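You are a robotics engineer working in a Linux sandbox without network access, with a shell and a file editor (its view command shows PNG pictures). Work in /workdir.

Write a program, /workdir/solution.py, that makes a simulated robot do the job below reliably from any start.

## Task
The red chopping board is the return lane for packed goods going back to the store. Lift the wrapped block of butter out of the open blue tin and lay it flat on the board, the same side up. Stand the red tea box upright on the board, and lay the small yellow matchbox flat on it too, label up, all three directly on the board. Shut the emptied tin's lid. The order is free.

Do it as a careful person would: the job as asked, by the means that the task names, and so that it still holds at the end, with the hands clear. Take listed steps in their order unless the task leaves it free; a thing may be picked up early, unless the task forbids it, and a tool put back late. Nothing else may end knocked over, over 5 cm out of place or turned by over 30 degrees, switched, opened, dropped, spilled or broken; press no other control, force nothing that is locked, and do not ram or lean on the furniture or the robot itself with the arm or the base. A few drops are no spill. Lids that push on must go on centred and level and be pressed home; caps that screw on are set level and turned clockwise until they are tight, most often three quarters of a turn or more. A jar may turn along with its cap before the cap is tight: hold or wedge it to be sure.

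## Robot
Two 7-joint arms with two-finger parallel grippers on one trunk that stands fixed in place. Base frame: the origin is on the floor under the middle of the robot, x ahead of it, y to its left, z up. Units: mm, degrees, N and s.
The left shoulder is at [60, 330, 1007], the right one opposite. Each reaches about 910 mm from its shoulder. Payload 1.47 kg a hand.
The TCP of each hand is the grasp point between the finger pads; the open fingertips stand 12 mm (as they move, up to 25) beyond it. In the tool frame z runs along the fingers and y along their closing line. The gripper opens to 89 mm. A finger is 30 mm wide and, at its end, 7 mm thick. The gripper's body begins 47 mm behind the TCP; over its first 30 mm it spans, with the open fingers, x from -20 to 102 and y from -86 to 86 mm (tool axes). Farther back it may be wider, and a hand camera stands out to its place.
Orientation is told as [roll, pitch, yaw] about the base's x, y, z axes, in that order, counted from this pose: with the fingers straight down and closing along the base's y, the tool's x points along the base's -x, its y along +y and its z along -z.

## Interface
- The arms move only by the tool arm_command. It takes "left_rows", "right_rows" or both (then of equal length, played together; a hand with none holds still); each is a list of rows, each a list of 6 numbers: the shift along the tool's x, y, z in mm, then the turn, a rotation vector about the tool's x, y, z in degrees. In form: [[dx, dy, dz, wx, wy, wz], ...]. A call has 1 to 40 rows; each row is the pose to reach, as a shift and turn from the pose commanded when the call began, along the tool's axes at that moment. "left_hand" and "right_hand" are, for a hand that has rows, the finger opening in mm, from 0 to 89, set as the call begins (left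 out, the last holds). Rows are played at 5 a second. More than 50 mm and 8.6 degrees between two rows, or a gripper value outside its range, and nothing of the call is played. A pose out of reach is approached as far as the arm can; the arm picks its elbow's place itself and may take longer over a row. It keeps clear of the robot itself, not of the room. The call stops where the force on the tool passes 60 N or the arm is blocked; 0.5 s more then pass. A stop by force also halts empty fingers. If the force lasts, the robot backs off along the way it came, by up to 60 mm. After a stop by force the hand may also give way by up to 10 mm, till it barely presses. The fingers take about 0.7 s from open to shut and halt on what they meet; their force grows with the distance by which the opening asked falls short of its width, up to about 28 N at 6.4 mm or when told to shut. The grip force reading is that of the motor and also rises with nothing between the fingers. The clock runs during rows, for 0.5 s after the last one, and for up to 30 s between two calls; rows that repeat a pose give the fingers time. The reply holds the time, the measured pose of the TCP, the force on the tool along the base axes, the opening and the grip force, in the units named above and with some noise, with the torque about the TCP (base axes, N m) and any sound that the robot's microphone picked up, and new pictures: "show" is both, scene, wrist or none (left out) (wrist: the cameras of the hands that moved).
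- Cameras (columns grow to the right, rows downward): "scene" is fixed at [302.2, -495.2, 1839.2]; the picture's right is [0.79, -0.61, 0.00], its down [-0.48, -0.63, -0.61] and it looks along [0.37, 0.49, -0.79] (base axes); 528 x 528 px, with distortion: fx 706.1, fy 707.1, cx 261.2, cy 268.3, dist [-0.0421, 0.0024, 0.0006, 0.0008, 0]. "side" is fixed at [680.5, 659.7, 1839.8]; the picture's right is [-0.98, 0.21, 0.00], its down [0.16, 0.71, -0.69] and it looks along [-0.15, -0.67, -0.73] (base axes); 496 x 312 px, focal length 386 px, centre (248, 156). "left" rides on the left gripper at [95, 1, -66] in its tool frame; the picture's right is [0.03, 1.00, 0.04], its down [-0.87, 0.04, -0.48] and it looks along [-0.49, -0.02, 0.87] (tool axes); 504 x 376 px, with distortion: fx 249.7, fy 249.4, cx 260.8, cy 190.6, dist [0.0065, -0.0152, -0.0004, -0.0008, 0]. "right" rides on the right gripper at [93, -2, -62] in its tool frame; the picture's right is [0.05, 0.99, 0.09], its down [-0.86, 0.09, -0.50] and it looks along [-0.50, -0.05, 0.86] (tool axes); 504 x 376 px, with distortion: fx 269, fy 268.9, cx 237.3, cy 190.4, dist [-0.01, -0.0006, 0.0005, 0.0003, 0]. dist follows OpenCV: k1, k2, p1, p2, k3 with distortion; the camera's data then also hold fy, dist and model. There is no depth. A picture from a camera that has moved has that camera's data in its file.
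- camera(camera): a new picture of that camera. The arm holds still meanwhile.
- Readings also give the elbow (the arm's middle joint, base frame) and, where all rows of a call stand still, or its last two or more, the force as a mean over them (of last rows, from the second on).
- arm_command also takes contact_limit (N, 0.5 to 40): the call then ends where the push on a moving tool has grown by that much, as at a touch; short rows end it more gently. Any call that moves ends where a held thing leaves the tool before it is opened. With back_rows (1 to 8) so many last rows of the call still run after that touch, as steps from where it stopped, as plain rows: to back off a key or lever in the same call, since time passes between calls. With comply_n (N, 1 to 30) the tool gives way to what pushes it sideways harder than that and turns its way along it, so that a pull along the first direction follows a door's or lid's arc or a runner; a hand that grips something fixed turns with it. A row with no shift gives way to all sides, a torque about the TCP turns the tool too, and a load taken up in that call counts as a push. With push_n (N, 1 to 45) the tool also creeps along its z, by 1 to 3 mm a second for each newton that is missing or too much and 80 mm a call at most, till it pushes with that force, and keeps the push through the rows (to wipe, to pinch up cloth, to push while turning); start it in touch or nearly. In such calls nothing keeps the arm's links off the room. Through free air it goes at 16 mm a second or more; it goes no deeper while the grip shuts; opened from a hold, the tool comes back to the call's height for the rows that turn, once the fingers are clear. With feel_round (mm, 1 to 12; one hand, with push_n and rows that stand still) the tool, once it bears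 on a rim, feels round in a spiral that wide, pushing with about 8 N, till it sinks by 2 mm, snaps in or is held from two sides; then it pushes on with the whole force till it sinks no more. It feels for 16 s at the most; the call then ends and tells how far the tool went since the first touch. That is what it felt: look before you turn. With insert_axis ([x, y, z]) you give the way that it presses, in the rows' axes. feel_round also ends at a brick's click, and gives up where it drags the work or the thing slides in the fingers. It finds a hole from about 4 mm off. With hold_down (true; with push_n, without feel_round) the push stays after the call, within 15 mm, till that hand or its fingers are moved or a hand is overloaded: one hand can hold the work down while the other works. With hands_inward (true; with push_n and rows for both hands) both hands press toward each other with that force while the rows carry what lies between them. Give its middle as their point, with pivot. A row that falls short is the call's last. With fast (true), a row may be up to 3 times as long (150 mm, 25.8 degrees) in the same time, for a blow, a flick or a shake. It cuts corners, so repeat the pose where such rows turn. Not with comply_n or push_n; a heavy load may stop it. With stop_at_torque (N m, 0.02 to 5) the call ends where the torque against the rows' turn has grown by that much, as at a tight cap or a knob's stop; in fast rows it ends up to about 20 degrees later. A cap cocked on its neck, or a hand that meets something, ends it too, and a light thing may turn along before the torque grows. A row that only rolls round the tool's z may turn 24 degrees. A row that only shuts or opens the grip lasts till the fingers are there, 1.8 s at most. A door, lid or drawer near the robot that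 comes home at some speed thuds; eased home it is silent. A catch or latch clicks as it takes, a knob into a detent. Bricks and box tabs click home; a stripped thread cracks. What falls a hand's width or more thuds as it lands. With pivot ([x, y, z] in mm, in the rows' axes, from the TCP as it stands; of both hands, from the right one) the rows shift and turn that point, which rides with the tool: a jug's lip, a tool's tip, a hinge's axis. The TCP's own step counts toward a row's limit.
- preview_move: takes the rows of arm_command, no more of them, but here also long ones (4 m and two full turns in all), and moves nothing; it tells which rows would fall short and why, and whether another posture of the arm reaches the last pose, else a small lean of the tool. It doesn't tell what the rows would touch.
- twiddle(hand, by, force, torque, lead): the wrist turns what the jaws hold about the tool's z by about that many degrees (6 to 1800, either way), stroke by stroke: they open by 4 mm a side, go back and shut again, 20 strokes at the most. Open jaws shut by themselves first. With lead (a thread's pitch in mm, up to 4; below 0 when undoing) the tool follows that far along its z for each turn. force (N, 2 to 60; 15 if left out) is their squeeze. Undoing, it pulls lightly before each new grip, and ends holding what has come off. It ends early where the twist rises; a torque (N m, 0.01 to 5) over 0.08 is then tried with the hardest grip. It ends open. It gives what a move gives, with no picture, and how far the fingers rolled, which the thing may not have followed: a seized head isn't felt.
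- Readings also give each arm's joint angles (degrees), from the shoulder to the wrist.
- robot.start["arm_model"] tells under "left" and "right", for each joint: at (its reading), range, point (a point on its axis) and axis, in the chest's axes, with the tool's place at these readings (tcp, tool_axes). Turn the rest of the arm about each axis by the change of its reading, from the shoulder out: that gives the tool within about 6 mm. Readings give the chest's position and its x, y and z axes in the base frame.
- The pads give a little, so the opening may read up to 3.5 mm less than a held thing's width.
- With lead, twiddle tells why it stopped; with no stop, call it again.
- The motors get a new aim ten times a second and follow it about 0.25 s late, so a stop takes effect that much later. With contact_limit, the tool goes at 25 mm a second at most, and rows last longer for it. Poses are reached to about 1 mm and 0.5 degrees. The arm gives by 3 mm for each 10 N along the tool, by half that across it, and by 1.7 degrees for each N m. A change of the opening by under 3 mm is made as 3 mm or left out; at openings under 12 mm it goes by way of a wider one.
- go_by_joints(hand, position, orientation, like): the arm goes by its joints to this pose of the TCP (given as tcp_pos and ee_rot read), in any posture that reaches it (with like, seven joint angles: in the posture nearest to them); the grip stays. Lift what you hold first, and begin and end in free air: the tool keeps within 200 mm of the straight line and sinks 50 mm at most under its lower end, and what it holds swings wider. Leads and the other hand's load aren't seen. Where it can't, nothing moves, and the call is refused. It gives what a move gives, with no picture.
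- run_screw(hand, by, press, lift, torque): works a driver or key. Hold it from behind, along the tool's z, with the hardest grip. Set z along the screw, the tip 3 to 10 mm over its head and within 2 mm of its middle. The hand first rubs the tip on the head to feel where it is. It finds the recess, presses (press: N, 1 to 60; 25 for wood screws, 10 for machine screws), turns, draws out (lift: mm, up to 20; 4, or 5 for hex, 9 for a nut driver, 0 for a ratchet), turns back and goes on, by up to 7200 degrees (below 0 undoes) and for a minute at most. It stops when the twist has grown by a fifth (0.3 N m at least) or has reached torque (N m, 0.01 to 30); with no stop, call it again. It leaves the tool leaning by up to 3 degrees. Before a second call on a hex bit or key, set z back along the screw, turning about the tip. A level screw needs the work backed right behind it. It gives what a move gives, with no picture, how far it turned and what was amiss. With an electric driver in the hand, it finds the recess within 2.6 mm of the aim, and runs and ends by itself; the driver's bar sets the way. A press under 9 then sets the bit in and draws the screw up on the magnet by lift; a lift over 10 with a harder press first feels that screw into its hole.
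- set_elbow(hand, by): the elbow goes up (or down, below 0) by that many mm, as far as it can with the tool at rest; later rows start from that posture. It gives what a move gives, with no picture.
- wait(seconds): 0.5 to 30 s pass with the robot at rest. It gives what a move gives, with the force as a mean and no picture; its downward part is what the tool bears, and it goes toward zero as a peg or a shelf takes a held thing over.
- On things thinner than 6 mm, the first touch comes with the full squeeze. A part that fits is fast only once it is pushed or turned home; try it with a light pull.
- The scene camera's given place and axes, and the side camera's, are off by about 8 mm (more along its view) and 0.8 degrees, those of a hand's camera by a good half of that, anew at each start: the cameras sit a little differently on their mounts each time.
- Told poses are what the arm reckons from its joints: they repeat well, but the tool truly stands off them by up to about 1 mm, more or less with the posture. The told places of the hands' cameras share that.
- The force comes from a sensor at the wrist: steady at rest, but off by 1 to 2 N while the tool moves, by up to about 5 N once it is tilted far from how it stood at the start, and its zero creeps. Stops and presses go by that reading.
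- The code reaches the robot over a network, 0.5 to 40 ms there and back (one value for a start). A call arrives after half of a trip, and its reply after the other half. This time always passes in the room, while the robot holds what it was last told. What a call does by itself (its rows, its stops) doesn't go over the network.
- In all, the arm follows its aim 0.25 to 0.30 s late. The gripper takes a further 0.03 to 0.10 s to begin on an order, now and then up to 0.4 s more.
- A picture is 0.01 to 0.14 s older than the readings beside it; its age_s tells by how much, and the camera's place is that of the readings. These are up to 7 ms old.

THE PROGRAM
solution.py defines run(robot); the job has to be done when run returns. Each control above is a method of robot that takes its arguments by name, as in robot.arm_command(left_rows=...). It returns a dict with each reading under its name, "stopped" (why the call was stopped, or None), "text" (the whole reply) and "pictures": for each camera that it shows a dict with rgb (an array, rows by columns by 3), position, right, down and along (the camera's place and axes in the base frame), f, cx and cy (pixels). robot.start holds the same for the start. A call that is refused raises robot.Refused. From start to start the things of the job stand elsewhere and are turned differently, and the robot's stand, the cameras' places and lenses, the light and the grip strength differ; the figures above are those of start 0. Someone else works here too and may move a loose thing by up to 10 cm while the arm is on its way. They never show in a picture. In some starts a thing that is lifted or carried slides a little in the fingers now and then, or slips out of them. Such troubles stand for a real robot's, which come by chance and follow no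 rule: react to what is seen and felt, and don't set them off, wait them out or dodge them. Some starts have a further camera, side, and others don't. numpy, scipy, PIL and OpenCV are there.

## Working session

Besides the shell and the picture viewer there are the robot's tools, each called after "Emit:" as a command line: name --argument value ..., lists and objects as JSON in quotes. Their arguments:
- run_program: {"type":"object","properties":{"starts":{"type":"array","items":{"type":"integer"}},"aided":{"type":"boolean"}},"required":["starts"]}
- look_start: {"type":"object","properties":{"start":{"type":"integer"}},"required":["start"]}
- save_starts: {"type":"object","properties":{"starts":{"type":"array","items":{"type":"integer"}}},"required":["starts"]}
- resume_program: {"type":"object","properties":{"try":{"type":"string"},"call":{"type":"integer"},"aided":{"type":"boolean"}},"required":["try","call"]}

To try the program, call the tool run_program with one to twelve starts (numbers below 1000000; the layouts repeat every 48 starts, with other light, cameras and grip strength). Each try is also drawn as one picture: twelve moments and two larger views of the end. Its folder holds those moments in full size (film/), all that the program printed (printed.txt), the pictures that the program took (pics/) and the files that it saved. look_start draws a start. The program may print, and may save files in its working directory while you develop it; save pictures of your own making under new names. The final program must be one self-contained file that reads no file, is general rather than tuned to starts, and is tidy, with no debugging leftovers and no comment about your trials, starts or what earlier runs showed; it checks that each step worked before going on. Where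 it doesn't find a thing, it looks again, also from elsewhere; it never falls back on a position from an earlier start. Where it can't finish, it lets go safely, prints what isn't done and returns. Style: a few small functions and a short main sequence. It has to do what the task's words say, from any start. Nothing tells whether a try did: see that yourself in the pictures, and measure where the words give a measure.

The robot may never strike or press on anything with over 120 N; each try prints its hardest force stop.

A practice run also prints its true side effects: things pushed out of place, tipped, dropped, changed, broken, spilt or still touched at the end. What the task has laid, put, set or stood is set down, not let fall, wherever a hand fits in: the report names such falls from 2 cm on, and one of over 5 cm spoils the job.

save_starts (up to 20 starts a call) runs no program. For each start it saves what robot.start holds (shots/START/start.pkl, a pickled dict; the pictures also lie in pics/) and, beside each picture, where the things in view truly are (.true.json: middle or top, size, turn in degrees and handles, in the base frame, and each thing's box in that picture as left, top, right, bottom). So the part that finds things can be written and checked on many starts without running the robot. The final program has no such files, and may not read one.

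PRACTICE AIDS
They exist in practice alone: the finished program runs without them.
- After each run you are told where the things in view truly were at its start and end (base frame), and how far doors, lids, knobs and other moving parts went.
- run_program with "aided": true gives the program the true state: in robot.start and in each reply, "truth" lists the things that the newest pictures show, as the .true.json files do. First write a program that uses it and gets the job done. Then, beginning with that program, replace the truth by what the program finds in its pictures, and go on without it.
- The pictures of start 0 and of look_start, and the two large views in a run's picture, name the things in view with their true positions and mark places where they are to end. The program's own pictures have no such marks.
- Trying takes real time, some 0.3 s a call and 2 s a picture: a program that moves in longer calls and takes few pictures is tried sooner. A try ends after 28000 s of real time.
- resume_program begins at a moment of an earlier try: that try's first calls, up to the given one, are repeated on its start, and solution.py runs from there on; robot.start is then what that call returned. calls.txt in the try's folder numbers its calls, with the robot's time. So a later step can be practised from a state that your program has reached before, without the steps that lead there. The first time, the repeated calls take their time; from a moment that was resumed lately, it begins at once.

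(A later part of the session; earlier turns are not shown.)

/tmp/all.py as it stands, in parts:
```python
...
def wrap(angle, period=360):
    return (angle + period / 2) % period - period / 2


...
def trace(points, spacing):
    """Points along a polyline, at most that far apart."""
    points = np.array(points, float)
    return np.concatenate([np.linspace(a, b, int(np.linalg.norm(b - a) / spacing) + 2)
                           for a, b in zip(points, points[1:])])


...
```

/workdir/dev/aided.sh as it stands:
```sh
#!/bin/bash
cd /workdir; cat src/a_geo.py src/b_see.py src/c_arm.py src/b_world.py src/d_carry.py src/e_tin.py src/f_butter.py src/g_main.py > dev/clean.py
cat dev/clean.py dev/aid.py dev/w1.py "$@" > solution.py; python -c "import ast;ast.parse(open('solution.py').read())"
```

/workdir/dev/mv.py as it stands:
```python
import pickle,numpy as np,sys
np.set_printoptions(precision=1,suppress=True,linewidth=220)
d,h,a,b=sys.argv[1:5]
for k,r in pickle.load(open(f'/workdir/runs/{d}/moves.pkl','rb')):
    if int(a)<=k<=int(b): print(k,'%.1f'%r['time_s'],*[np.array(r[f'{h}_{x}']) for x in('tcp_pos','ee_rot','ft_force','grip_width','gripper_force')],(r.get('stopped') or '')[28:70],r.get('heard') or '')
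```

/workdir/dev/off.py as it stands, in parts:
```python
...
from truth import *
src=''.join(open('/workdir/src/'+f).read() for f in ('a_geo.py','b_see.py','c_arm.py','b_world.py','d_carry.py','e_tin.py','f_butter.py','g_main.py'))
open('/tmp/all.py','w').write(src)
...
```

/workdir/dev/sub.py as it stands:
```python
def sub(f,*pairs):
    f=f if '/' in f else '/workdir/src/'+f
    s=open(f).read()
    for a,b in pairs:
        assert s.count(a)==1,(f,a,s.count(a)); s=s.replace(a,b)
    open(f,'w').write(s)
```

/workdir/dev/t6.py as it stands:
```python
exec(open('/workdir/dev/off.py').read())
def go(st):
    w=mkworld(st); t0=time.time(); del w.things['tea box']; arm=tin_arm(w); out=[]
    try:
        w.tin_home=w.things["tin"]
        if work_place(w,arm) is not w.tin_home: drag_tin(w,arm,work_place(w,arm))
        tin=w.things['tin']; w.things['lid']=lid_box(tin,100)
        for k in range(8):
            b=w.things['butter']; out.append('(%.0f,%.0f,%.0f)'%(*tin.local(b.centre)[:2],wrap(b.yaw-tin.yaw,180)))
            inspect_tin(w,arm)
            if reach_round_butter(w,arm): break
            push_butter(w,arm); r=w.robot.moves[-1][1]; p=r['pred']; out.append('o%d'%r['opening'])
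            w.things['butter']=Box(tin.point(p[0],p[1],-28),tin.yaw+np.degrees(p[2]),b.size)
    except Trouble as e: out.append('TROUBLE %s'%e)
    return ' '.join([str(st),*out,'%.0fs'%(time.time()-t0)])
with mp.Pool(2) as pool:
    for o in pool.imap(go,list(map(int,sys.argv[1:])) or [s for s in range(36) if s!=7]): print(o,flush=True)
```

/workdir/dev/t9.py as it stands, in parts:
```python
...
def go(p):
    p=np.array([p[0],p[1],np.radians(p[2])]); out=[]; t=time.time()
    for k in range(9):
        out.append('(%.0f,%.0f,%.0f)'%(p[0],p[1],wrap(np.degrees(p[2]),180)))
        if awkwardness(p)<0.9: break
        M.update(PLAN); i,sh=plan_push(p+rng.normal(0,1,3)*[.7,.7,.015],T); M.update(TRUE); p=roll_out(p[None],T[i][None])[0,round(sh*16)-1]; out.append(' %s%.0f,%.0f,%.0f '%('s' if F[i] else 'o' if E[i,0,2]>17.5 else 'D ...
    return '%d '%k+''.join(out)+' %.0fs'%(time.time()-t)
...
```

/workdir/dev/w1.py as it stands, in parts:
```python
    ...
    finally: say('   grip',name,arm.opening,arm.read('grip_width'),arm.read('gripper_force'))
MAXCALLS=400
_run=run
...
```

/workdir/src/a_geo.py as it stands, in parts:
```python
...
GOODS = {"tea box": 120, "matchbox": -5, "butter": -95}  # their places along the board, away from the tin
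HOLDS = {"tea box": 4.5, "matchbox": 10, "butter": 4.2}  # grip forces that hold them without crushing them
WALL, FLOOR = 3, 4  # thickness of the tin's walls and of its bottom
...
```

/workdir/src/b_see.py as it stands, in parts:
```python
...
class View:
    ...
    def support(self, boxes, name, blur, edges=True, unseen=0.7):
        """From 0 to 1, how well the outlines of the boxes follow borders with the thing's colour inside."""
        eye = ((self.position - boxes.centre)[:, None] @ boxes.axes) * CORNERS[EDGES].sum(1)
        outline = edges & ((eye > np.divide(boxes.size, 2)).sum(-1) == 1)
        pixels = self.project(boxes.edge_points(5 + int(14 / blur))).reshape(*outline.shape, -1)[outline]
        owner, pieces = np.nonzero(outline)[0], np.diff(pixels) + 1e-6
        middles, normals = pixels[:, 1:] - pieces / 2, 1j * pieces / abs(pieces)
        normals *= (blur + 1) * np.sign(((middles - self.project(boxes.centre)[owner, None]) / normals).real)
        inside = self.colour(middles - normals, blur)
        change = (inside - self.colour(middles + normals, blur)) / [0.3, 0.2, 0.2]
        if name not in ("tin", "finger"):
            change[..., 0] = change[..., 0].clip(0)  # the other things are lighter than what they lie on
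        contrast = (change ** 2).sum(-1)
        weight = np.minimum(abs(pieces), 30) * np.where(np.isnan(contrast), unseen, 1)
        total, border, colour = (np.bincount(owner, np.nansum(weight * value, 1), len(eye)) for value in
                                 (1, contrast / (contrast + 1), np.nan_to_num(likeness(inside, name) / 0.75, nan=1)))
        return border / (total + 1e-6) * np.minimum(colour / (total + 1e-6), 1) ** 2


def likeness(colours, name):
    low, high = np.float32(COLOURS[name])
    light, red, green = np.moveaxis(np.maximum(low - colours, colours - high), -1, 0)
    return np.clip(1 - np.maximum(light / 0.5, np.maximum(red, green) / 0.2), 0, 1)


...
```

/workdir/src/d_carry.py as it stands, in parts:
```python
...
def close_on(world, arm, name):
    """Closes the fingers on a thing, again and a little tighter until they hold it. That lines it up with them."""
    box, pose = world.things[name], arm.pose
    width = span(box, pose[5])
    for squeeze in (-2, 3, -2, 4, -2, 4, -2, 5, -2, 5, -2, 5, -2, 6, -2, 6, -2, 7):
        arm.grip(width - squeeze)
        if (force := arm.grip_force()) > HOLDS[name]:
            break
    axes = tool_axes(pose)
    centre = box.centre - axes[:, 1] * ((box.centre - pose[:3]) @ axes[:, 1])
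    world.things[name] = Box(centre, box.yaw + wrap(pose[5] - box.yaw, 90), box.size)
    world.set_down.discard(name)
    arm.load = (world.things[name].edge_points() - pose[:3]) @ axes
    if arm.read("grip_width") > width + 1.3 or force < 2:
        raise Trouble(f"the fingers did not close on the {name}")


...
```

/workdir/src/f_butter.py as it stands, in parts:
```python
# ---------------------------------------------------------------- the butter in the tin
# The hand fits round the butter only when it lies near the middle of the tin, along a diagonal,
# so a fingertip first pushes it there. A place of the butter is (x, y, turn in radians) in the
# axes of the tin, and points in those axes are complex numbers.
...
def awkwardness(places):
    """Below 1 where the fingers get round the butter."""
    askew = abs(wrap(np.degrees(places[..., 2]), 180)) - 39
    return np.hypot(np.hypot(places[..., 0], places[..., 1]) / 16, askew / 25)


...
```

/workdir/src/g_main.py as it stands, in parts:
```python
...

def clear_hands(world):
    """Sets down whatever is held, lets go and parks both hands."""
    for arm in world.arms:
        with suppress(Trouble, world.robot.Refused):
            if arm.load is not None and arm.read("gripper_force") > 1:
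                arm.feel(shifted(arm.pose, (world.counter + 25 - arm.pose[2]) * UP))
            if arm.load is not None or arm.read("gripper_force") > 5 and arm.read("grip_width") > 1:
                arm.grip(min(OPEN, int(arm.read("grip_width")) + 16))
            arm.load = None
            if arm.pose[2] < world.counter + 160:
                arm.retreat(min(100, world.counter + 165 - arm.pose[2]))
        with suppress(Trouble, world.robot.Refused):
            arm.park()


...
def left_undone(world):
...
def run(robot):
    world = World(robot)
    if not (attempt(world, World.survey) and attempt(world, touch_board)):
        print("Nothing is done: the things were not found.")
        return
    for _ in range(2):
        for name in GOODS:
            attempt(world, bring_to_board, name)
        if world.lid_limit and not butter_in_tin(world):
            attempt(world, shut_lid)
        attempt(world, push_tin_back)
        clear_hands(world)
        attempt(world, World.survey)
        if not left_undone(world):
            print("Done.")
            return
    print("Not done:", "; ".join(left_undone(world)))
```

```bash
cd /workdir && python - <<'E'
import sys; sys.path.insert(0,'dev')
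from sub import sub
sub('f_butter.py',("""    \"\"\"Below 1 where the fingers get round the butter.\"\"\"
    askew = abs(wrap(np.degrees(places[..., 2]), 180)) - 39
    return np.hypot(np.hypot(places[..., 0], places[..., 1]) / 16, askew / 25)""","""    \"\"\"Below 0.5 where the fingers get round the butter with ease.\"\"\"
    askew = abs(wrap(np.degrees(places[..., 2]), 180)) - 38
    return np.hypot(np.hypot(places[..., 0], places[..., 1]) / 45, askew / 11)"""),
("only when it lies near the middle of the tin, along a diagonal,\n# so a fingertip first pushes it there. A place","only when it lies along a diagonal of the tin,\n# so a fingertip first pushes it there. A place"))
sub('dev/t9.py',("awkwardness(p)<0.9","abs(abs(wrap(np.degrees(p[2]),180))-38)<8"))
E
cd dev; time python t9.py 0.35 58 | cut -c1-330; python t6.py | awk '{printf "%s:%d ",$1,(NF-3)/2} /TROUBLE/{print}'
```

```text
[np.int64(7213), np.int64(927)] 0.45084691047668457
[12 26 29 19 15 11  3  3  2]
5 (-11,-1,87) s0,0,-90 (4,-5,-84) o28,0,110 (-15,-16,-71) o28,0,60 (-15,7,-62) o-21,0,140 (1,17,-48) D7,0,-90 (7,18,-42) 2s
5 (-11,-16,85) o-28,0,-120 (-21,-18,80) s0,0,90 (-8,-16,68) o28,0,-170 (4,-16,57) o-28,0,-130 (-10,0,52) s0,0,170 (4,-5,42) 2s
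5 (-6,0,-87) o-28,0,-80 (-22,2,-77) s-7,0,100 (-6,1,-70) o-28,0,150 (7,13,-63) o28,0,110 (-14,1,-61) o-28,0,150 (5,18,-44) 2s
7 (-7,13,-85) o-28,0,-70 (-18,15,-76) o-21,0,150 (-17,17,-76) o-14,0,170 (-17,17,-76) s7,0,-100 (-9,16,-69) o-21,0,150 (3,16,-57) o28,0,140 (-8,-1,-53) o28,0,60 (-7,13,-41) 4s
6 (3,-16,81) o28,0,90 (-22,-17,77) s0,0,90 (-6,-16,64) o-28,0,-120 (-13,-8,61) o-28,0,-80 (-13,-12,59) o28,0,-150 (-4,-17,51) o-7,0,90 (6,-19,40) 2s
6 (18,-9,-86) s-21,0,-180 (19,-8,-86) o21,0,-160 (17,-17,-81) s-14,0,-180 (22,-16,-77) o28,0,130 (18,-16,-74) o28,0,110 (-8,-17,-48) o-28,0,150 (6,2,-42) 4s
7 (-19,-2,-73) s0,0,0 (-18,-11,-73) o-21,0,-120 (-20,-10,-73) o28,0,-160 (-17,-15,-73) o-21,0,-120 (-16,15,-64) o-28,0,160 (-16,14,-64) o-28,0,170 (-6,16,-55) o-14,0,-180 (6,19,-43) 3s
5 (6,-0,-83) o28,0,-160 (7,-17,-77) o28,0,90 (-13,-15,-58) s-14,0,-180 (-8,-10,-57) o-21,0,140 (7,12,-50) o28,0,140 (-5,-9,-44) 2s
5 (-5,-7,85) o-28,0,-130 (-12,-3,80) s14,0,-100 (-1,-2,77) s0,0,-180 (15,-3,64) s-7,0,110 (13,12,59) o28,0,80 (-6,18,42) 2s
5 (-16,5,-83) s7,0,-70 (-4,12,-77) o28,0,110 (-18,10,-70) o-21,0,150 (-8,16,-62) o-21,0,150 (8,18,-46) o28,0,140 (-4,-3,-41) 2s
5 (3,20,-90) o28,0,90 (-14,17,77) s-14,0,70 (1,7,76) s21,0,-180 (12,7,66) o28,0,70 (-9,17,50) s21,0,-180 (3,10,40) 3s
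8 (19,-11,88) o21,0,-180 (26,-11,81) o21,0,170 (26,-17,81) D0,0,-180 (29,-17,81) o28,0,160 (25,-21,84) D-7,0,-170 (29,-18,82) s-28,0,170 (31,-19,86) o28,0,160 (28,-23,89) D-28,0,150 (33,-20,86) D0,0,130  6s
5 (-9,11,-84) o28,0,110 (-23,3,-76) s-7,0,100 (-7,2,-69) o-28,0,150 (10,16,-56) o28,0,110 (-11,3,-55) o-28,0,150 (5,20,-39) 2s
8 (22,-1,-80) s-21,0,-160 (25,0,-78) s7,0,160 (26,-8,-79) o21,0,-150 (24,-18,-76) o-21,0,-170 (25,-15,-79) D-21,0,150 (28,-15,-80) D7,0,-110 (27,-19,-80) D7,0,-170 (29,-18,-82) D-28,0,150 (30,-16,-85) o7,0,-140  7s
5 (-15,-6,-87) s-7,0,100 (-3,-8,-79) s-14,0,90 (6,-6,-78) o28,0,90 (-17,-7,-65) o-28,0,-130 (-13,16,-59) o-21,0,150 (6,20,-40) 2s
5 (-8,4,90) s0,0,-90 (2,1,-83) o-21,0,150 (13,7,-76) o21,0,-140 (18,-12,-69) o28,0,110 (-7,-18,-46) o-28,0,150 (6,0,-41) 3s
7 (-5,19,-87) o-28,0,-70 (-21,18,-79) s7,0,-100 (-9,16,-69) o-21,0,140 (-9,16,-69) o-21,0,140 (-10,16,-69) o-21,0,150 (3,16,-57) o28,0,140 (-8,-1,-53) o28,0,60 (-7,15,-39) 3s
5 (-1,-1,84) o28,0,90 (-21,0,73) s-14,0,80 (-8,-2,68) s0,0,-180 (8,-4,55) o28,0,90 (-9,2,48) s7,0,-160 (-0,-6,39) 2s
6 (-12,-18,-84) s0,0,-90 (4,-18,-81) o28,0,100 (-15,-15,-63) o28,0,110 (-17,-15,-65) o21,0,80 (-16,-2,-63) o-28,0,-130 (-13,16,-59) o-21,0,150 (6,20,-39) 3s
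0:2 1:3 2:4 3:1 4:0 5:2 6:3 8:2 9:1 10:3 11:5 12:3 13:0 14:3 15:2 16:0 17:0 18:4 19:3 20:1 21:0 22:1 23:2 24:1 25:0 26:2 27:0 28:3 29:2 30:1 31:5 32:1 33:2 34:3 35:3 
real	1m3.418s
user	1m51.829s
sys	0m7.560s
```

```bash
cd /workdir && sed -i 's|places\[..., 1\]) / 45, askew / 11)|places[..., 1]) / 32, askew / 13)|' src/f_butter.py; cd dev; python t9.py 0.35 58 | cut -c1-60 | grep -v '^5'; cd ..; dev/aided.sh
```

```text
[np.int64(7213), np.int64(927)] 0.4229006767272949
[12 25 23 24 17 14  2  0  2  1]
8 (16,-5,85) s-7,0,-180 (16,3,86) o-28,0,150 (23,6,90) o-28,
8 (18,-9,-86) o21,0,-150 (18,-15,-83) s-14,0,-180 (23,-15,-8
6 (6,6,-84) s0,0,0 (7,6,-84) o-14,0,60 (11,-12,-79) o28,0,11
6 (3,20,-90) o28,0,90 (-15,17,75) s-14,0,70 (0,6,74) s0,0,-1
9 [ 18.9 -10.9  87.6]
```

Emit:
run_program --starts '[11,19,5,8,26,18]' --aided true

```text
start 11: the program ran to its end; ended at 516 s after 230 calls; force stops 0; side effects: none; picture: runs/051_start11/film.png
truly, at the start (base frame, mm): butter middle [717.0, -239.0, 918.0], turned -110.0 degrees; chopping board middle [818.0, 81.0, 902.0], turned 173.0 degrees; tea box middle [573.0, 65.0, 956.0], turned 86.0 degrees; matchbox middle [562.0, 355.0, 904.0], turned -165.0 degrees; pantry tin lid middle [797.0, -248.0, 1064.0], turned to 87.4 degrees (shut 0.0, open 105.0)
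truly, at the end (base frame, mm): butter middle [763.0, -17.0, 926.0], turned -7.0 degrees; chopping board middle [819.0, 81.0, 902.0], turned 173.0 degrees; tea box middle [805.0, 204.0, 968.0], turned 174.0 degrees; matchbox middle [774.0, 71.0, 916.0], turned 174.0 degrees; pantry tin lid middle [734.0, -236.0, 1001.0], turned to -0.0 degrees (shut 0.0, open 105.0); pantry tin middle [735.0, -236.0, 946.0], turned -102.0 degrees
truly, parts that move: pantry tin lid turns from 0 (shut) to 105 (open) degrees: 87.4 at the start, -0 to 102.9 on the way, -0 at the end; matchbox tray slides from 0 (shut) to 38 (open) mm: 0 at the start, 0 to 0 on the way, 0 at the end; gas cooker oven knob turns from 0 (shut) to 210 (open) degrees: -0 at the start, -0 to -0 on the way, -0 at the end; gas cooker small ring knob turns from 0 (shut) to 160 (open) degrees: -0 at the start, -0 to -0 on the way, -0 at the end; gas cooker third ring knob turns from 0 (shut) to 160 (open) degrees: -0 at the start, -0 to -0 on the way, -0 at the end
bring_to_board: stopped in row 24 (right hand): the held thing left the tool; the commanded pose is now the measured one
Done.
t=516 calls 230

start 19: the program ran to its end; ended at 475 s after 220 calls; force stops 0; side effects: none; picture: runs/051_start19/film.png
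truly, at the start (base frame, mm): butter middle [497.0, -554.0, 922.0], turned -138.0 degrees; chopping board middle [725.0, -361.0, 906.0], turned 147.0 degrees; tea box middle [436.0, -308.0, 960.0], turned 86.0 degrees; matchbox middle [721.0, -62.0, 908.0], turned -172.0 degrees; pantry tin lid middle [543.0, -611.0, 1065.0], turned to 103.7 degrees (shut 0.0, open 105.0)
truly, at the end (base frame, mm): butter middle [697.0, -448.0, 930.0], turned -3.0 degrees; chopping board middle [726.0, -361.0, 906.0], turned 147.0 degrees; tea box middle [772.0, -247.0, 972.0], turned 147.0 degrees; matchbox middle [687.0, -353.0, 920.0], turned 177.0 degrees; pantry tin lid middle [478.0, -559.0, 1004.0], turned to -0.0 degrees (shut 0.0, open 105.0)
truly, parts that move: pantry tin lid turns from 0 (shut) to 105 (open) degrees: 103.7 at the start, -0 to 105 on the way, -0 at the end; matchbox tray slides from 0 (shut) to 38 (open) mm: 0 at the start, 0 to 0 on the way, 0 at the end; gas cooker oven knob turns from 0 (shut) to 210 (open) degrees: -0 at the start, -0 to -0 on the way, -0 at the end; gas cooker small ring knob turns from 0 (shut) to 160 (open) degrees: -0 at the start, -0 to -0 on the way, -0 at the end
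Done.
t=475 calls 220

start 5: the program ran to its end; ended at 412 s after 192 calls; force stops 0; side effects: none; picture: runs/051_start5/film.png
truly, at the start (base frame, mm): butter middle [664.0, -237.0, 914.0], turned 175.0 degrees; chopping board middle [730.0, 104.0, 898.0], turned 176.0 degrees; tea box middle [495.0, -176.0, 952.0], turned -80.0 degrees; matchbox middle [528.0, 365.0, 900.0], turned -7.0 degrees; pantry tin lid middle [712.0, -222.0, 1058.0], turned to 78.1 degrees (shut 0.0, open 105.0); pantry tin middle [658.0, -224.0, 942.0], turned -88.0 degrees
truly, at the end (base frame, mm): 
truly, parts that move: pantry tin lid turns from 0 (shut) to 105 (open) degrees: 78.1 at the start, -0 to 105 on the way, -0 at the end; matchbox tray slides from 0 (shut) to 38 (open) mm: 0 at the start, 0 to 0 on the way, 0 at the end
Done.
t=412 calls 192

start 8: the program ran to its end; ended at 433 s after 206 calls; force stops 0; side effects: none; picture: runs/051_start8/film.png
truly, at the start (base frame, mm): butter middle [686.0, -170.0, 922.0], turned 180.0 degrees; chopping board middle [769.0, 144.0, 906.0], turned 179.0 degrees; tea box middle [511.0, 36.0, 960.0], turned -139.0 degrees; matchbox middle [568.0, 223.0, 908.0], turned -102.0 degrees; pantry tin lid middle [752.0, -161.0, 1067.0], turned to 81.3 degrees (shut 0.0, open 105.0); matchbox tray middle [568.0, 223.0, 905.0], slid to 0.0 (shut 0.0, open 38.0)
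truly, at the end (base frame, mm): 
truly, parts that move: pantry tin lid turns from 0 (shut) to 105 (open) degrees: 81.3 at the start, -0 to 105 on the way, -0 at the end; matchbox tray slides from 0 (shut) to 38 (open) mm: 0 at the start, 0 to 0 on the way, 0 at the end
Done.
t=433 calls 206

start 26: the program ran to its end; ended at 498 s after 236 calls; force stops 0; side effects: none; picture: runs/051_start26/film.png
truly, at the start (base frame, mm): butter middle [710.0, -228.0, 915.0], turned 7.0 degrees; chopping board middle [781.0, 76.0, 899.0], turned -178.0 degrees; tea box middle [545.0, -177.0, 953.0], turned -4.0 degrees; matchbox middle [515.0, 33.0, 901.0], turned 176.0 degrees; pantry tin lid middle [791.0, -219.0, 1058.0], turned to 102.5 degrees (shut 0.0, open 105.0); matchbox tray middle [515.0, 33.0, 898.0], slid to 0.0 (shut 0.0, open 38.0)
truly, at the end (base frame, mm): 
truly, parts that move: pantry tin lid turns from 0 (shut) to 105 (open) degrees: 102.5 at the start, -0 to 104.1 on the way, -0 at the end; matchbox tray slides from 0 (shut) to 38 (open) mm: 0 at the start, 0 to 0 on the way, 0 at the end
bring_to_board: the butter is not to be seen
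Done.
t=498 calls 236

start 18: the program ran to its end; ended at 656 s after 297 calls; force stops 0; side effects: none; picture: runs/051_start18/film.png
truly, at the start (base frame, mm): butter middle [735.0, -210.0, 914.0], turned 86.0 degrees; chopping board middle [783.0, 133.0, 898.0], turned -174.0 degrees; tea box middle [565.0, -123.0, 952.0], turned -39.0 degrees; matchbox middle [499.0, 327.0, 900.0], turned 119.0 degrees; pantry tin lid middle [786.0, -237.0, 1059.0], turned to 79.9 degrees (shut 0.0, open 105.0); matchbox tray middle [499.0, 327.0, 898.0], slid to 0.0 (shut 0.0, open 38.0)
truly, at the end (base frame, mm): butter middle [755.0, 21.0, 922.0], turned 6.0 degrees; chopping board middle [784.0, 133.0, 898.0], turned -174.0 degrees; tea box middle [742.0, 244.0, 964.0], turned 6.0 degrees; matchbox middle [742.0, 107.0, 912.0], turned 6.0 degrees; pantry tin lid middle [730.0, -220.0, 997.0], turned to -0.0 degrees (shut 0.0, open 105.0)
truly, parts that move: pantry tin lid turns from 0 (shut) to 105 (open) degrees: 79.9 at the start, -0 to 105 on the way, -0 at the end; matchbox tray slides from 0 (shut) to 38 (open) mm: 0 at the start, 0 to 0 on the way, 0 at the end; gas cooker oven knob turns from 0 (shut) to 210 (open) degrees: 0 at the start, 0 to 0 on the way, 0 at the end; gas cooker small ring knob turns from 0 (shut) to 160 (open) degrees: 0 at the start, 0 to 0 on the way, 0 at the end
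bring_to_board: stopped in row 3 (right hand): the held thing left the tool; the commanded pose is now the measured one
Done.
t=656 calls 297
```

View /workdir/runs/051_start5/film.png

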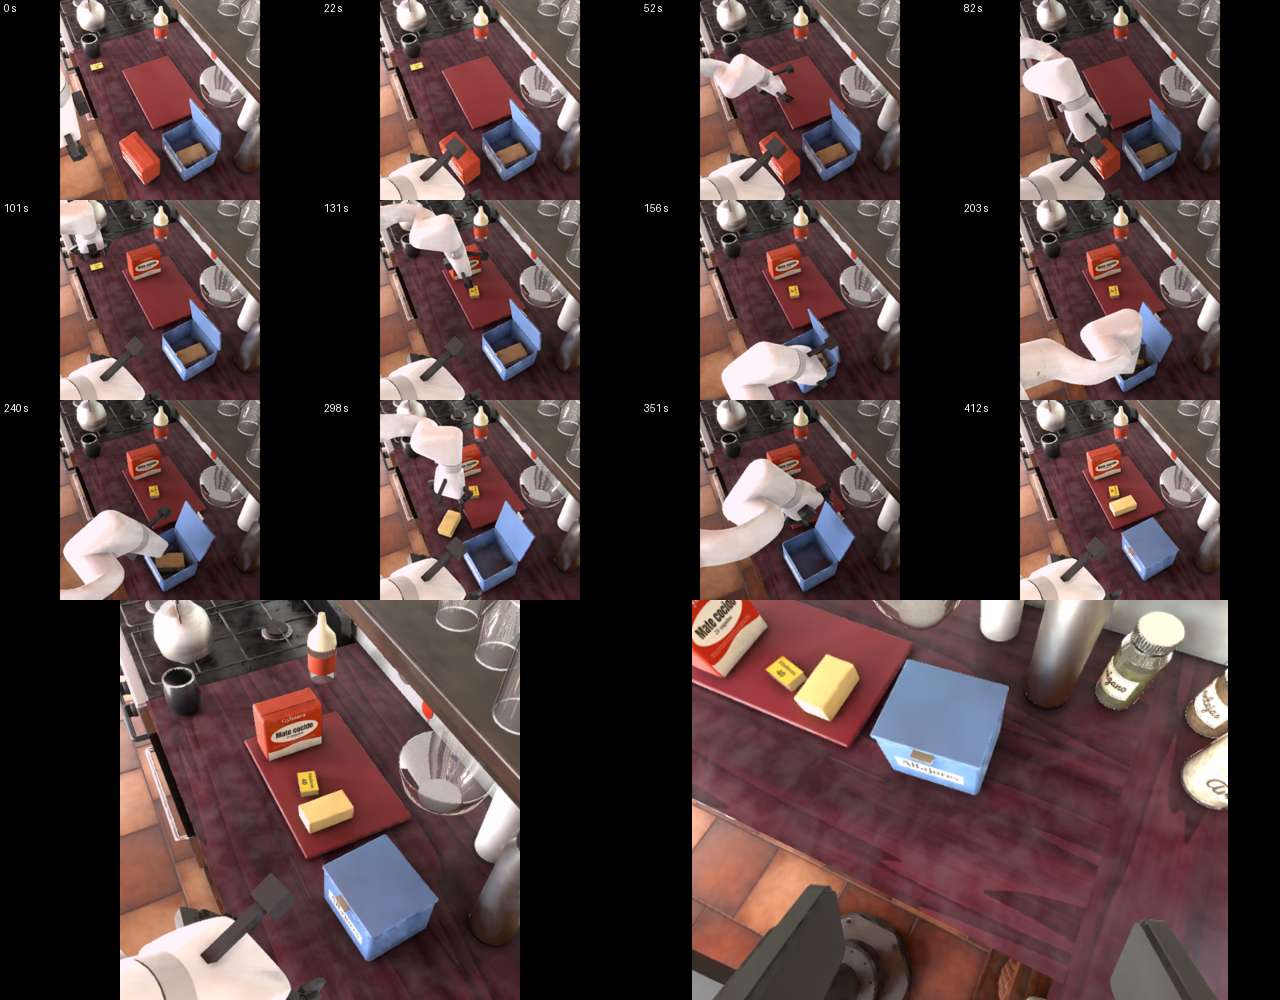

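```bash
cd /workdir; cat > dev/tr.py <<'E'
# compact summary of traces
import sys,re,glob
for d in sorted(sum((glob.glob(f'/workdir/runs/{a}' if '_' in a else f'/workdir/runs/{a}_*') for a in sys.argv[1:]),[])):
    o=[]; rel=''
    for l in open(d+'/trace.txt'):
        w=l.split()
        if ' rel ' in l: rel='(%d,%d,%d)'%tuple(map(float,re.findall(r'-?[\d.]+',l.split(' rel ')[1])))
        if 'BAD' in l or 'FAILED' in l and any(x[0] in 'UO' for x in o): o.append('!'+re.sub(' +',' ',' '.join(w[1:])))
        elif w[0]=='push': o.append(rel+('p' if float(l.split('left ')[1].split()[0])<3.5 else 'x'))
        elif w[0]=='grasp': o.append(rel+'G')
        elif w[0]=='grip': o.append(w[1][0]+'/'.join(w[-3:]))
        elif w[0] in ('pick_up','put_down','drag_tin','open_lid','shut_lid','push_tin_back','clear_hands'): o.append(dict(pick_up='U',put_down='D',drag_tin='drag',open_lid='O',shut_lid='S',push_tin_back='B',clear_hands='CLEAR'+w[-1])[w[0]])
    print(d.split('/')[-1],*o)
E
python dev/tr.py 051
```

```text
051_start11 t67/68.7/8.6 U D m35/37.9/17.8 U D drag O (-17,-7,82)p (-9,-8,76)p (-1,-13,68)p (-8,-9,62)p (0,-15,52)p (3,-15,47)x (3,-15,47)G b52/53.6/5.9 CLEAR158 !tin #31 s1.17 moved 6 err [ 6.6 -4.6 0.6] -0.2 lid 96/103 BAD !tin #34 s1.18 moved 1 err [ 7. -4.1 0.6] -0.4 lid 97/103 BAD b52/53.2/5.6 U D S B CLEAR217
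051_start18 !board #9 s0.79 moved 0 err [-7.9 -5. 8. ] 0.0 BAD !board #11 s1.09 moved 0 err [-7.9 -4.9 8. ] -0.0 BAD t67/69.6/7.8 U D m35/38.1/18.7 U D drag O (0,10,-76)p (-16,7,-68)p (-9,12,-66)x (-9,12,-65)p (-1,14,-58)p (5,14,-50)p (-1,11,-43)G b52/52.9/4.5 CLEAR167 O (-4,5,-41)G b51/52.5/5.8 D b51/52.5/5.0 U D S B CLEAR284 !board #52 s1.07 moved 7 err [ 0.7 -8. -0.6] -0.8 BAD
051_start19 t67/69.6/7.6 U D m35/38.0/18.4 U D drag O (11,17,79)p (-5,15,67)p (12,1,62)p (-7,8,48)p (-2,4,44)G b51/52.8/6.8 D b52/53.6/4.9 U D S B CLEAR204
051_start26 !tin #11 s1.04 moved 10 err [ 8.5 4.7 -0.5] 0.2 lid 77/102 BAD t67/70.0/7.0 U !tea box #14 s0.94 moved 1 err [212.6 378.5 11.5] 5.8 BAD D m35/37.9/18.9 U !matchbox #17 s1.25 moved 1 err [230.6 32.3 11.5] 5.7 BAD D drag O (0,4,1)p (1,-13,13)p (-4,6,23)p (1,-6,37)G b51/52.4/4.9 D !butter FAILED 0.63 CLEAR156 !tin #31 s1.13 moved 8 err [ 7.5 4.3 -0.5] 0.9 lid 78/104 BAD !board #32 s0.93 moved 4 err [ 6.2 5.9 -0.5] 0.3 BAD !tin #34 s1.15 moved 1 err [ 7.8 4.5 -0.5] 0.6 lid 82/104 BAD b51/52.8/4.5 U D S B CLEAR222
051_start5 !board #9 s0.65 moved 0 err [-7.1 -4.2 8. ] 0.1 BAD !tea box #10 s0.90 moved 0 err [-3.5 9.3 8. ] 0.3 BAD !matchbox #11 s0.93 moved 0 err [-6.6 -4.8 8. ] -0.6 BAD !board #11 s0.95 moved 0 err [-7.1 -4.4 8. ] 0.1 BAD !tea box #11 s1.20 moved 5 err [-7.8 8.8 8. ] -0.3 BAD !matchbox #11 s1.23 moved 0 err [-6.8 -4.8 8. ] -0.4 BAD !butter #11 s0.68 moved 0 err [-10.9 1.8 8. ] 3.6 BAD rel [ 1.4 -13.7] -3 t67/69.1/5.3 U !tea box #14 s1.04 moved 1 err [215.3 401.9 11.4] 76.8 BAD D m52/54.7/17.3 U !matchbox #17 s1.23 moved 1 err [ 159. -272.3 11.4] 78.4 BAD D drag O (4,-13,-7)p (5,9,-21)p (1,1,-26)G b52/53.6/5.0 D b51/53.3/5.9 U !butter #26 s1.19 moved 1 err [151.6 4.8 11.4] -44.4 BAD D S B CLEAR179
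051_start8 !butter #11 s0.74 moved 10 err [ 8.9 0.5 -0.5] 1.0 BAD rel [-5.8 -4.8] -3 t67/69.3/5.7 U !tea box #14 s1.04 moved 1 err [246.6 229.6 11.5] -40.7 BAD D m35/38.0/18.2 U !matchbox #17 s1.21 moved 1 err [160.3 -91.5 11.5] 87.4 BAD D drag O (-9,-4,-4)p (-6,9,-15)p (-4,-9,-30)G b51/52.8/5.0 D b51/52.8/4.9 U !butter #26 s1.21 moved 1 err [166.7 14.2 11.5] -14.8 BAD D S B CLEAR192
```

```bash
cd /workdir; python dev/mv.py 051_start11 right 146 158 | cut -c1-140; python dev/mv.py 051_start18 right 157 166 | cut -c1-140; grep -n -B3 -A2 "FAILED 0.63" runs/051_start26/trace.txt; cat dev/v11.py
```

```text
146 349.9 [ 657.8 -231.   946.3] [ 0.2  3.3 27.2] [-0.7 -0.4  0.6] 63.6 0.1  
147 351.6 [ 657.9 -231.4  946.6] [ 0.1  3.3 27.2] [-0.1 -0.6  1. ] 56.8 0.9  
148 352.8 [ 657.9 -231.4  946.6] [ 0.1  3.3 27.2] [-0.2 -0.7  1. ] 56.8 0.4  
149 354.1 [ 657.9 -231.4  946.6] [ 0.1  3.3 27.2] [-0.1 -0.6  0.9] 56.8 0.4  
150 355.8 [ 657.7 -231.3  946.9] [ 0.1  3.3 27.2] [-0.7 -0.2  2.8] 53.6 6.3  
151 357.1 [ 657.7 -231.3  946.9] [ 0.1  3.3 27.2] [-0.8 -0.3  2.8] 53.6 6.5  
152 358.3 [ 657.7 -231.3  946.9] [ 0.1  3.3 27.2] [-0.8 -0.3  2.8] 53.6 5.9  
153 360.4 [ 658.2 -231.4 1060.8] [ 0.1  3.4 27.1] [-0.6  0.  -2.7] 53.6 5.9  
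154 366.3 [ 617.3  -12.8 1012.1] [  0.2   3.4 124.6] [-0.3  0.   0.1] 50.8 0.0 d): the held thing left the tool; the comm 
155 368.1 [ 617.5  -12.7 1012.1] [  0.2   3.4 124.6] [-0.5 -0.1  0.1] 65.9 0.1  
156 369.4 [ 617.   -12.4 1061.7] [  0.1   3.4 124.6] [-0.4 -0.2 -0.1] 65.9 0.1  
157 373.8 [ 431.3 -349.4 1239.9] [  -0.1   44.6 -165. ] [ 2.1 -0.7 -0.2] 65.9 0.0  
158 375.8 [ 431.  -350.3 1240.8] [   0.1   44.9 -165. ] [ 2.1 -1.2  0.1] 88.8 0.0  
157 387.6 [ 656.1 -188.8  931.6] [  0.3   5.4 -58.9] [1.9 1.2 0.3] 57.4 1.3  
158 389.4 [ 655.3 -190.2  931.5] [  0.2   4.9 -58.9] [-0.1 -0.2 -0.1] 52.9 4.6  
159 390.6 [ 655.3 -190.2  931.5] [  0.3   4.9 -58.9] [ 0.3 -0.3 -0.3] 52.9 4.6  
160 391.9 [ 655.3 -190.2  931.5] [  0.2   4.9 -58.9] [ 0.  -0.5 -0.6] 52.9 4.5  
161 393.3 [ 655.8 -189.7  960.4] [  0.2   4.9 -58.9] [ 0.  -0.3 -4.7] 52.9 4.9 ): the held thing left the tool; the comma 
162 394.7 [ 656.7 -189.3  955. ] [  0.4   4.7 -58.9] [-0.1 -0.1  1.5] 51.1 0.1 ): the held thing left the tool; the comma 
163 395.6 [ 656.6 -189.3  954.9] [  0.3   4.7 -58.9] [ 0.  -0.3  0.8] 51.1 0.5 ): the force on the tool changed by as muc 
164 397.4 [ 656.7 -189.2  955.1] [  0.3   4.7 -58.9] [ 0.1 -0.1 -0.7] 67.3 0.1  
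165 399.5 [ 656.5 -189.7 1055.2] [  0.3   4.7 -58.9] [ 0.1 -0.2 -0.5] 67.3 0.0  
166 404.7 [ 429.9 -350.6 1238.9] [  -0.2   45.3 -165.1] [0.5 1.1 0.7] 67.3 0.1  
53-   see butter #24 s1.15 moved 4 err [-0.8  1.7 -0.5] -0.3
54-put_down right butter t=329 call 147
55-   see butter #25 s1.03 moved 1 err [-1.4  0.6 -0.5] -0.1
56:   see butter FAILED 0.63
57-clear_hands t=346 call 156
58-   see tin #31 s1.13 moved 8 err [ 7.5  4.3 -0.5] 0.9 lid 78/104 BAD
from data import *
ims=[]
for a in sys.argv[1:]:
    d,idx=a.split(':'); L=loadlog(d)
    for i in map(int,idx.split(',')): ims.append((f'{d} {i} {L[i][1]}',L[i][2]['rgb'][...,::-1]))
cv2.imwrite('m0.png',mont(ims,min(4,len(ims)),480,360))
```

```bash
cd /workdir/dev; python v11.py 051_start26:24,25,26 051_start8:25
```

```text
(no output)
```

View /workdir/dev/m0.png

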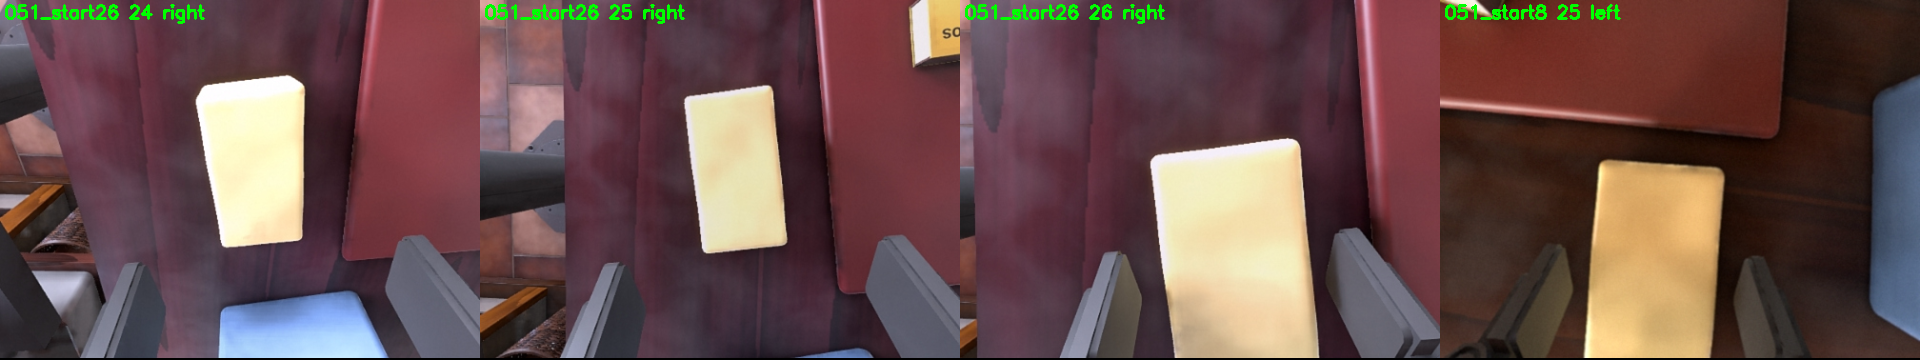

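```bash
cd /workdir && python - <<'E'
import sys; sys.path.insert(0,'dev')
from sub import sub
sub('b_see.py',("""        total, border, colour = (np.bincount(owner, np.nansum(weight * value, 1), len(eye)) for value in
                                 (1, contrast / (contrast + 1), np.nan_to_num(likeness(inside, name) / 0.75, nan=1)))
""","""        alike = np.nan_to_num(likeness(inside, name) / 0.75, nan=1)
        if name == "butter":  # its pale wrapper may glare white
            alike[(inside[..., 0] > 5.5) & (abs(inside[..., 1:]).sum(-1) < 0.1)] = 1
        total, border, colour = (np.bincount(owner, np.nansum(weight * value, 1), len(eye))
                                 for value in (1, contrast / (contrast + 1), alike))
"""))
sub('a_geo.py',('''{"tea box": 4.5, "matchbox": 10, "butter": 4.2}''','''{"tea box": 5, "matchbox": 10, "butter": 5.4}'''))
sub('d_carry.py',("> HOLDS[name]:","> HOLDS[name] - 0.6 * (squeeze - 3):  # what is soft gets less"))
sub('g_main.py',("""        if not left_undone(world):
            print("Done.")
            return
    print("Not done:", "; ".join(left_undone(world)))
""","""        clear_hands(world)
        if not left_undone(world):
            print("Done.")
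            return
    print("Not done:", "; ".join(left_undone(world)))
"""))
sub('dev/tr.py',("if 'BAD' in l or 'FAILED' in l and","if 'FAILED' in l and"))
E
sed -i 's/MAXCALLS=400/MAXCALLS=600/' dev/w1.py; dev/aided.sh
```

```text
(no output)
```

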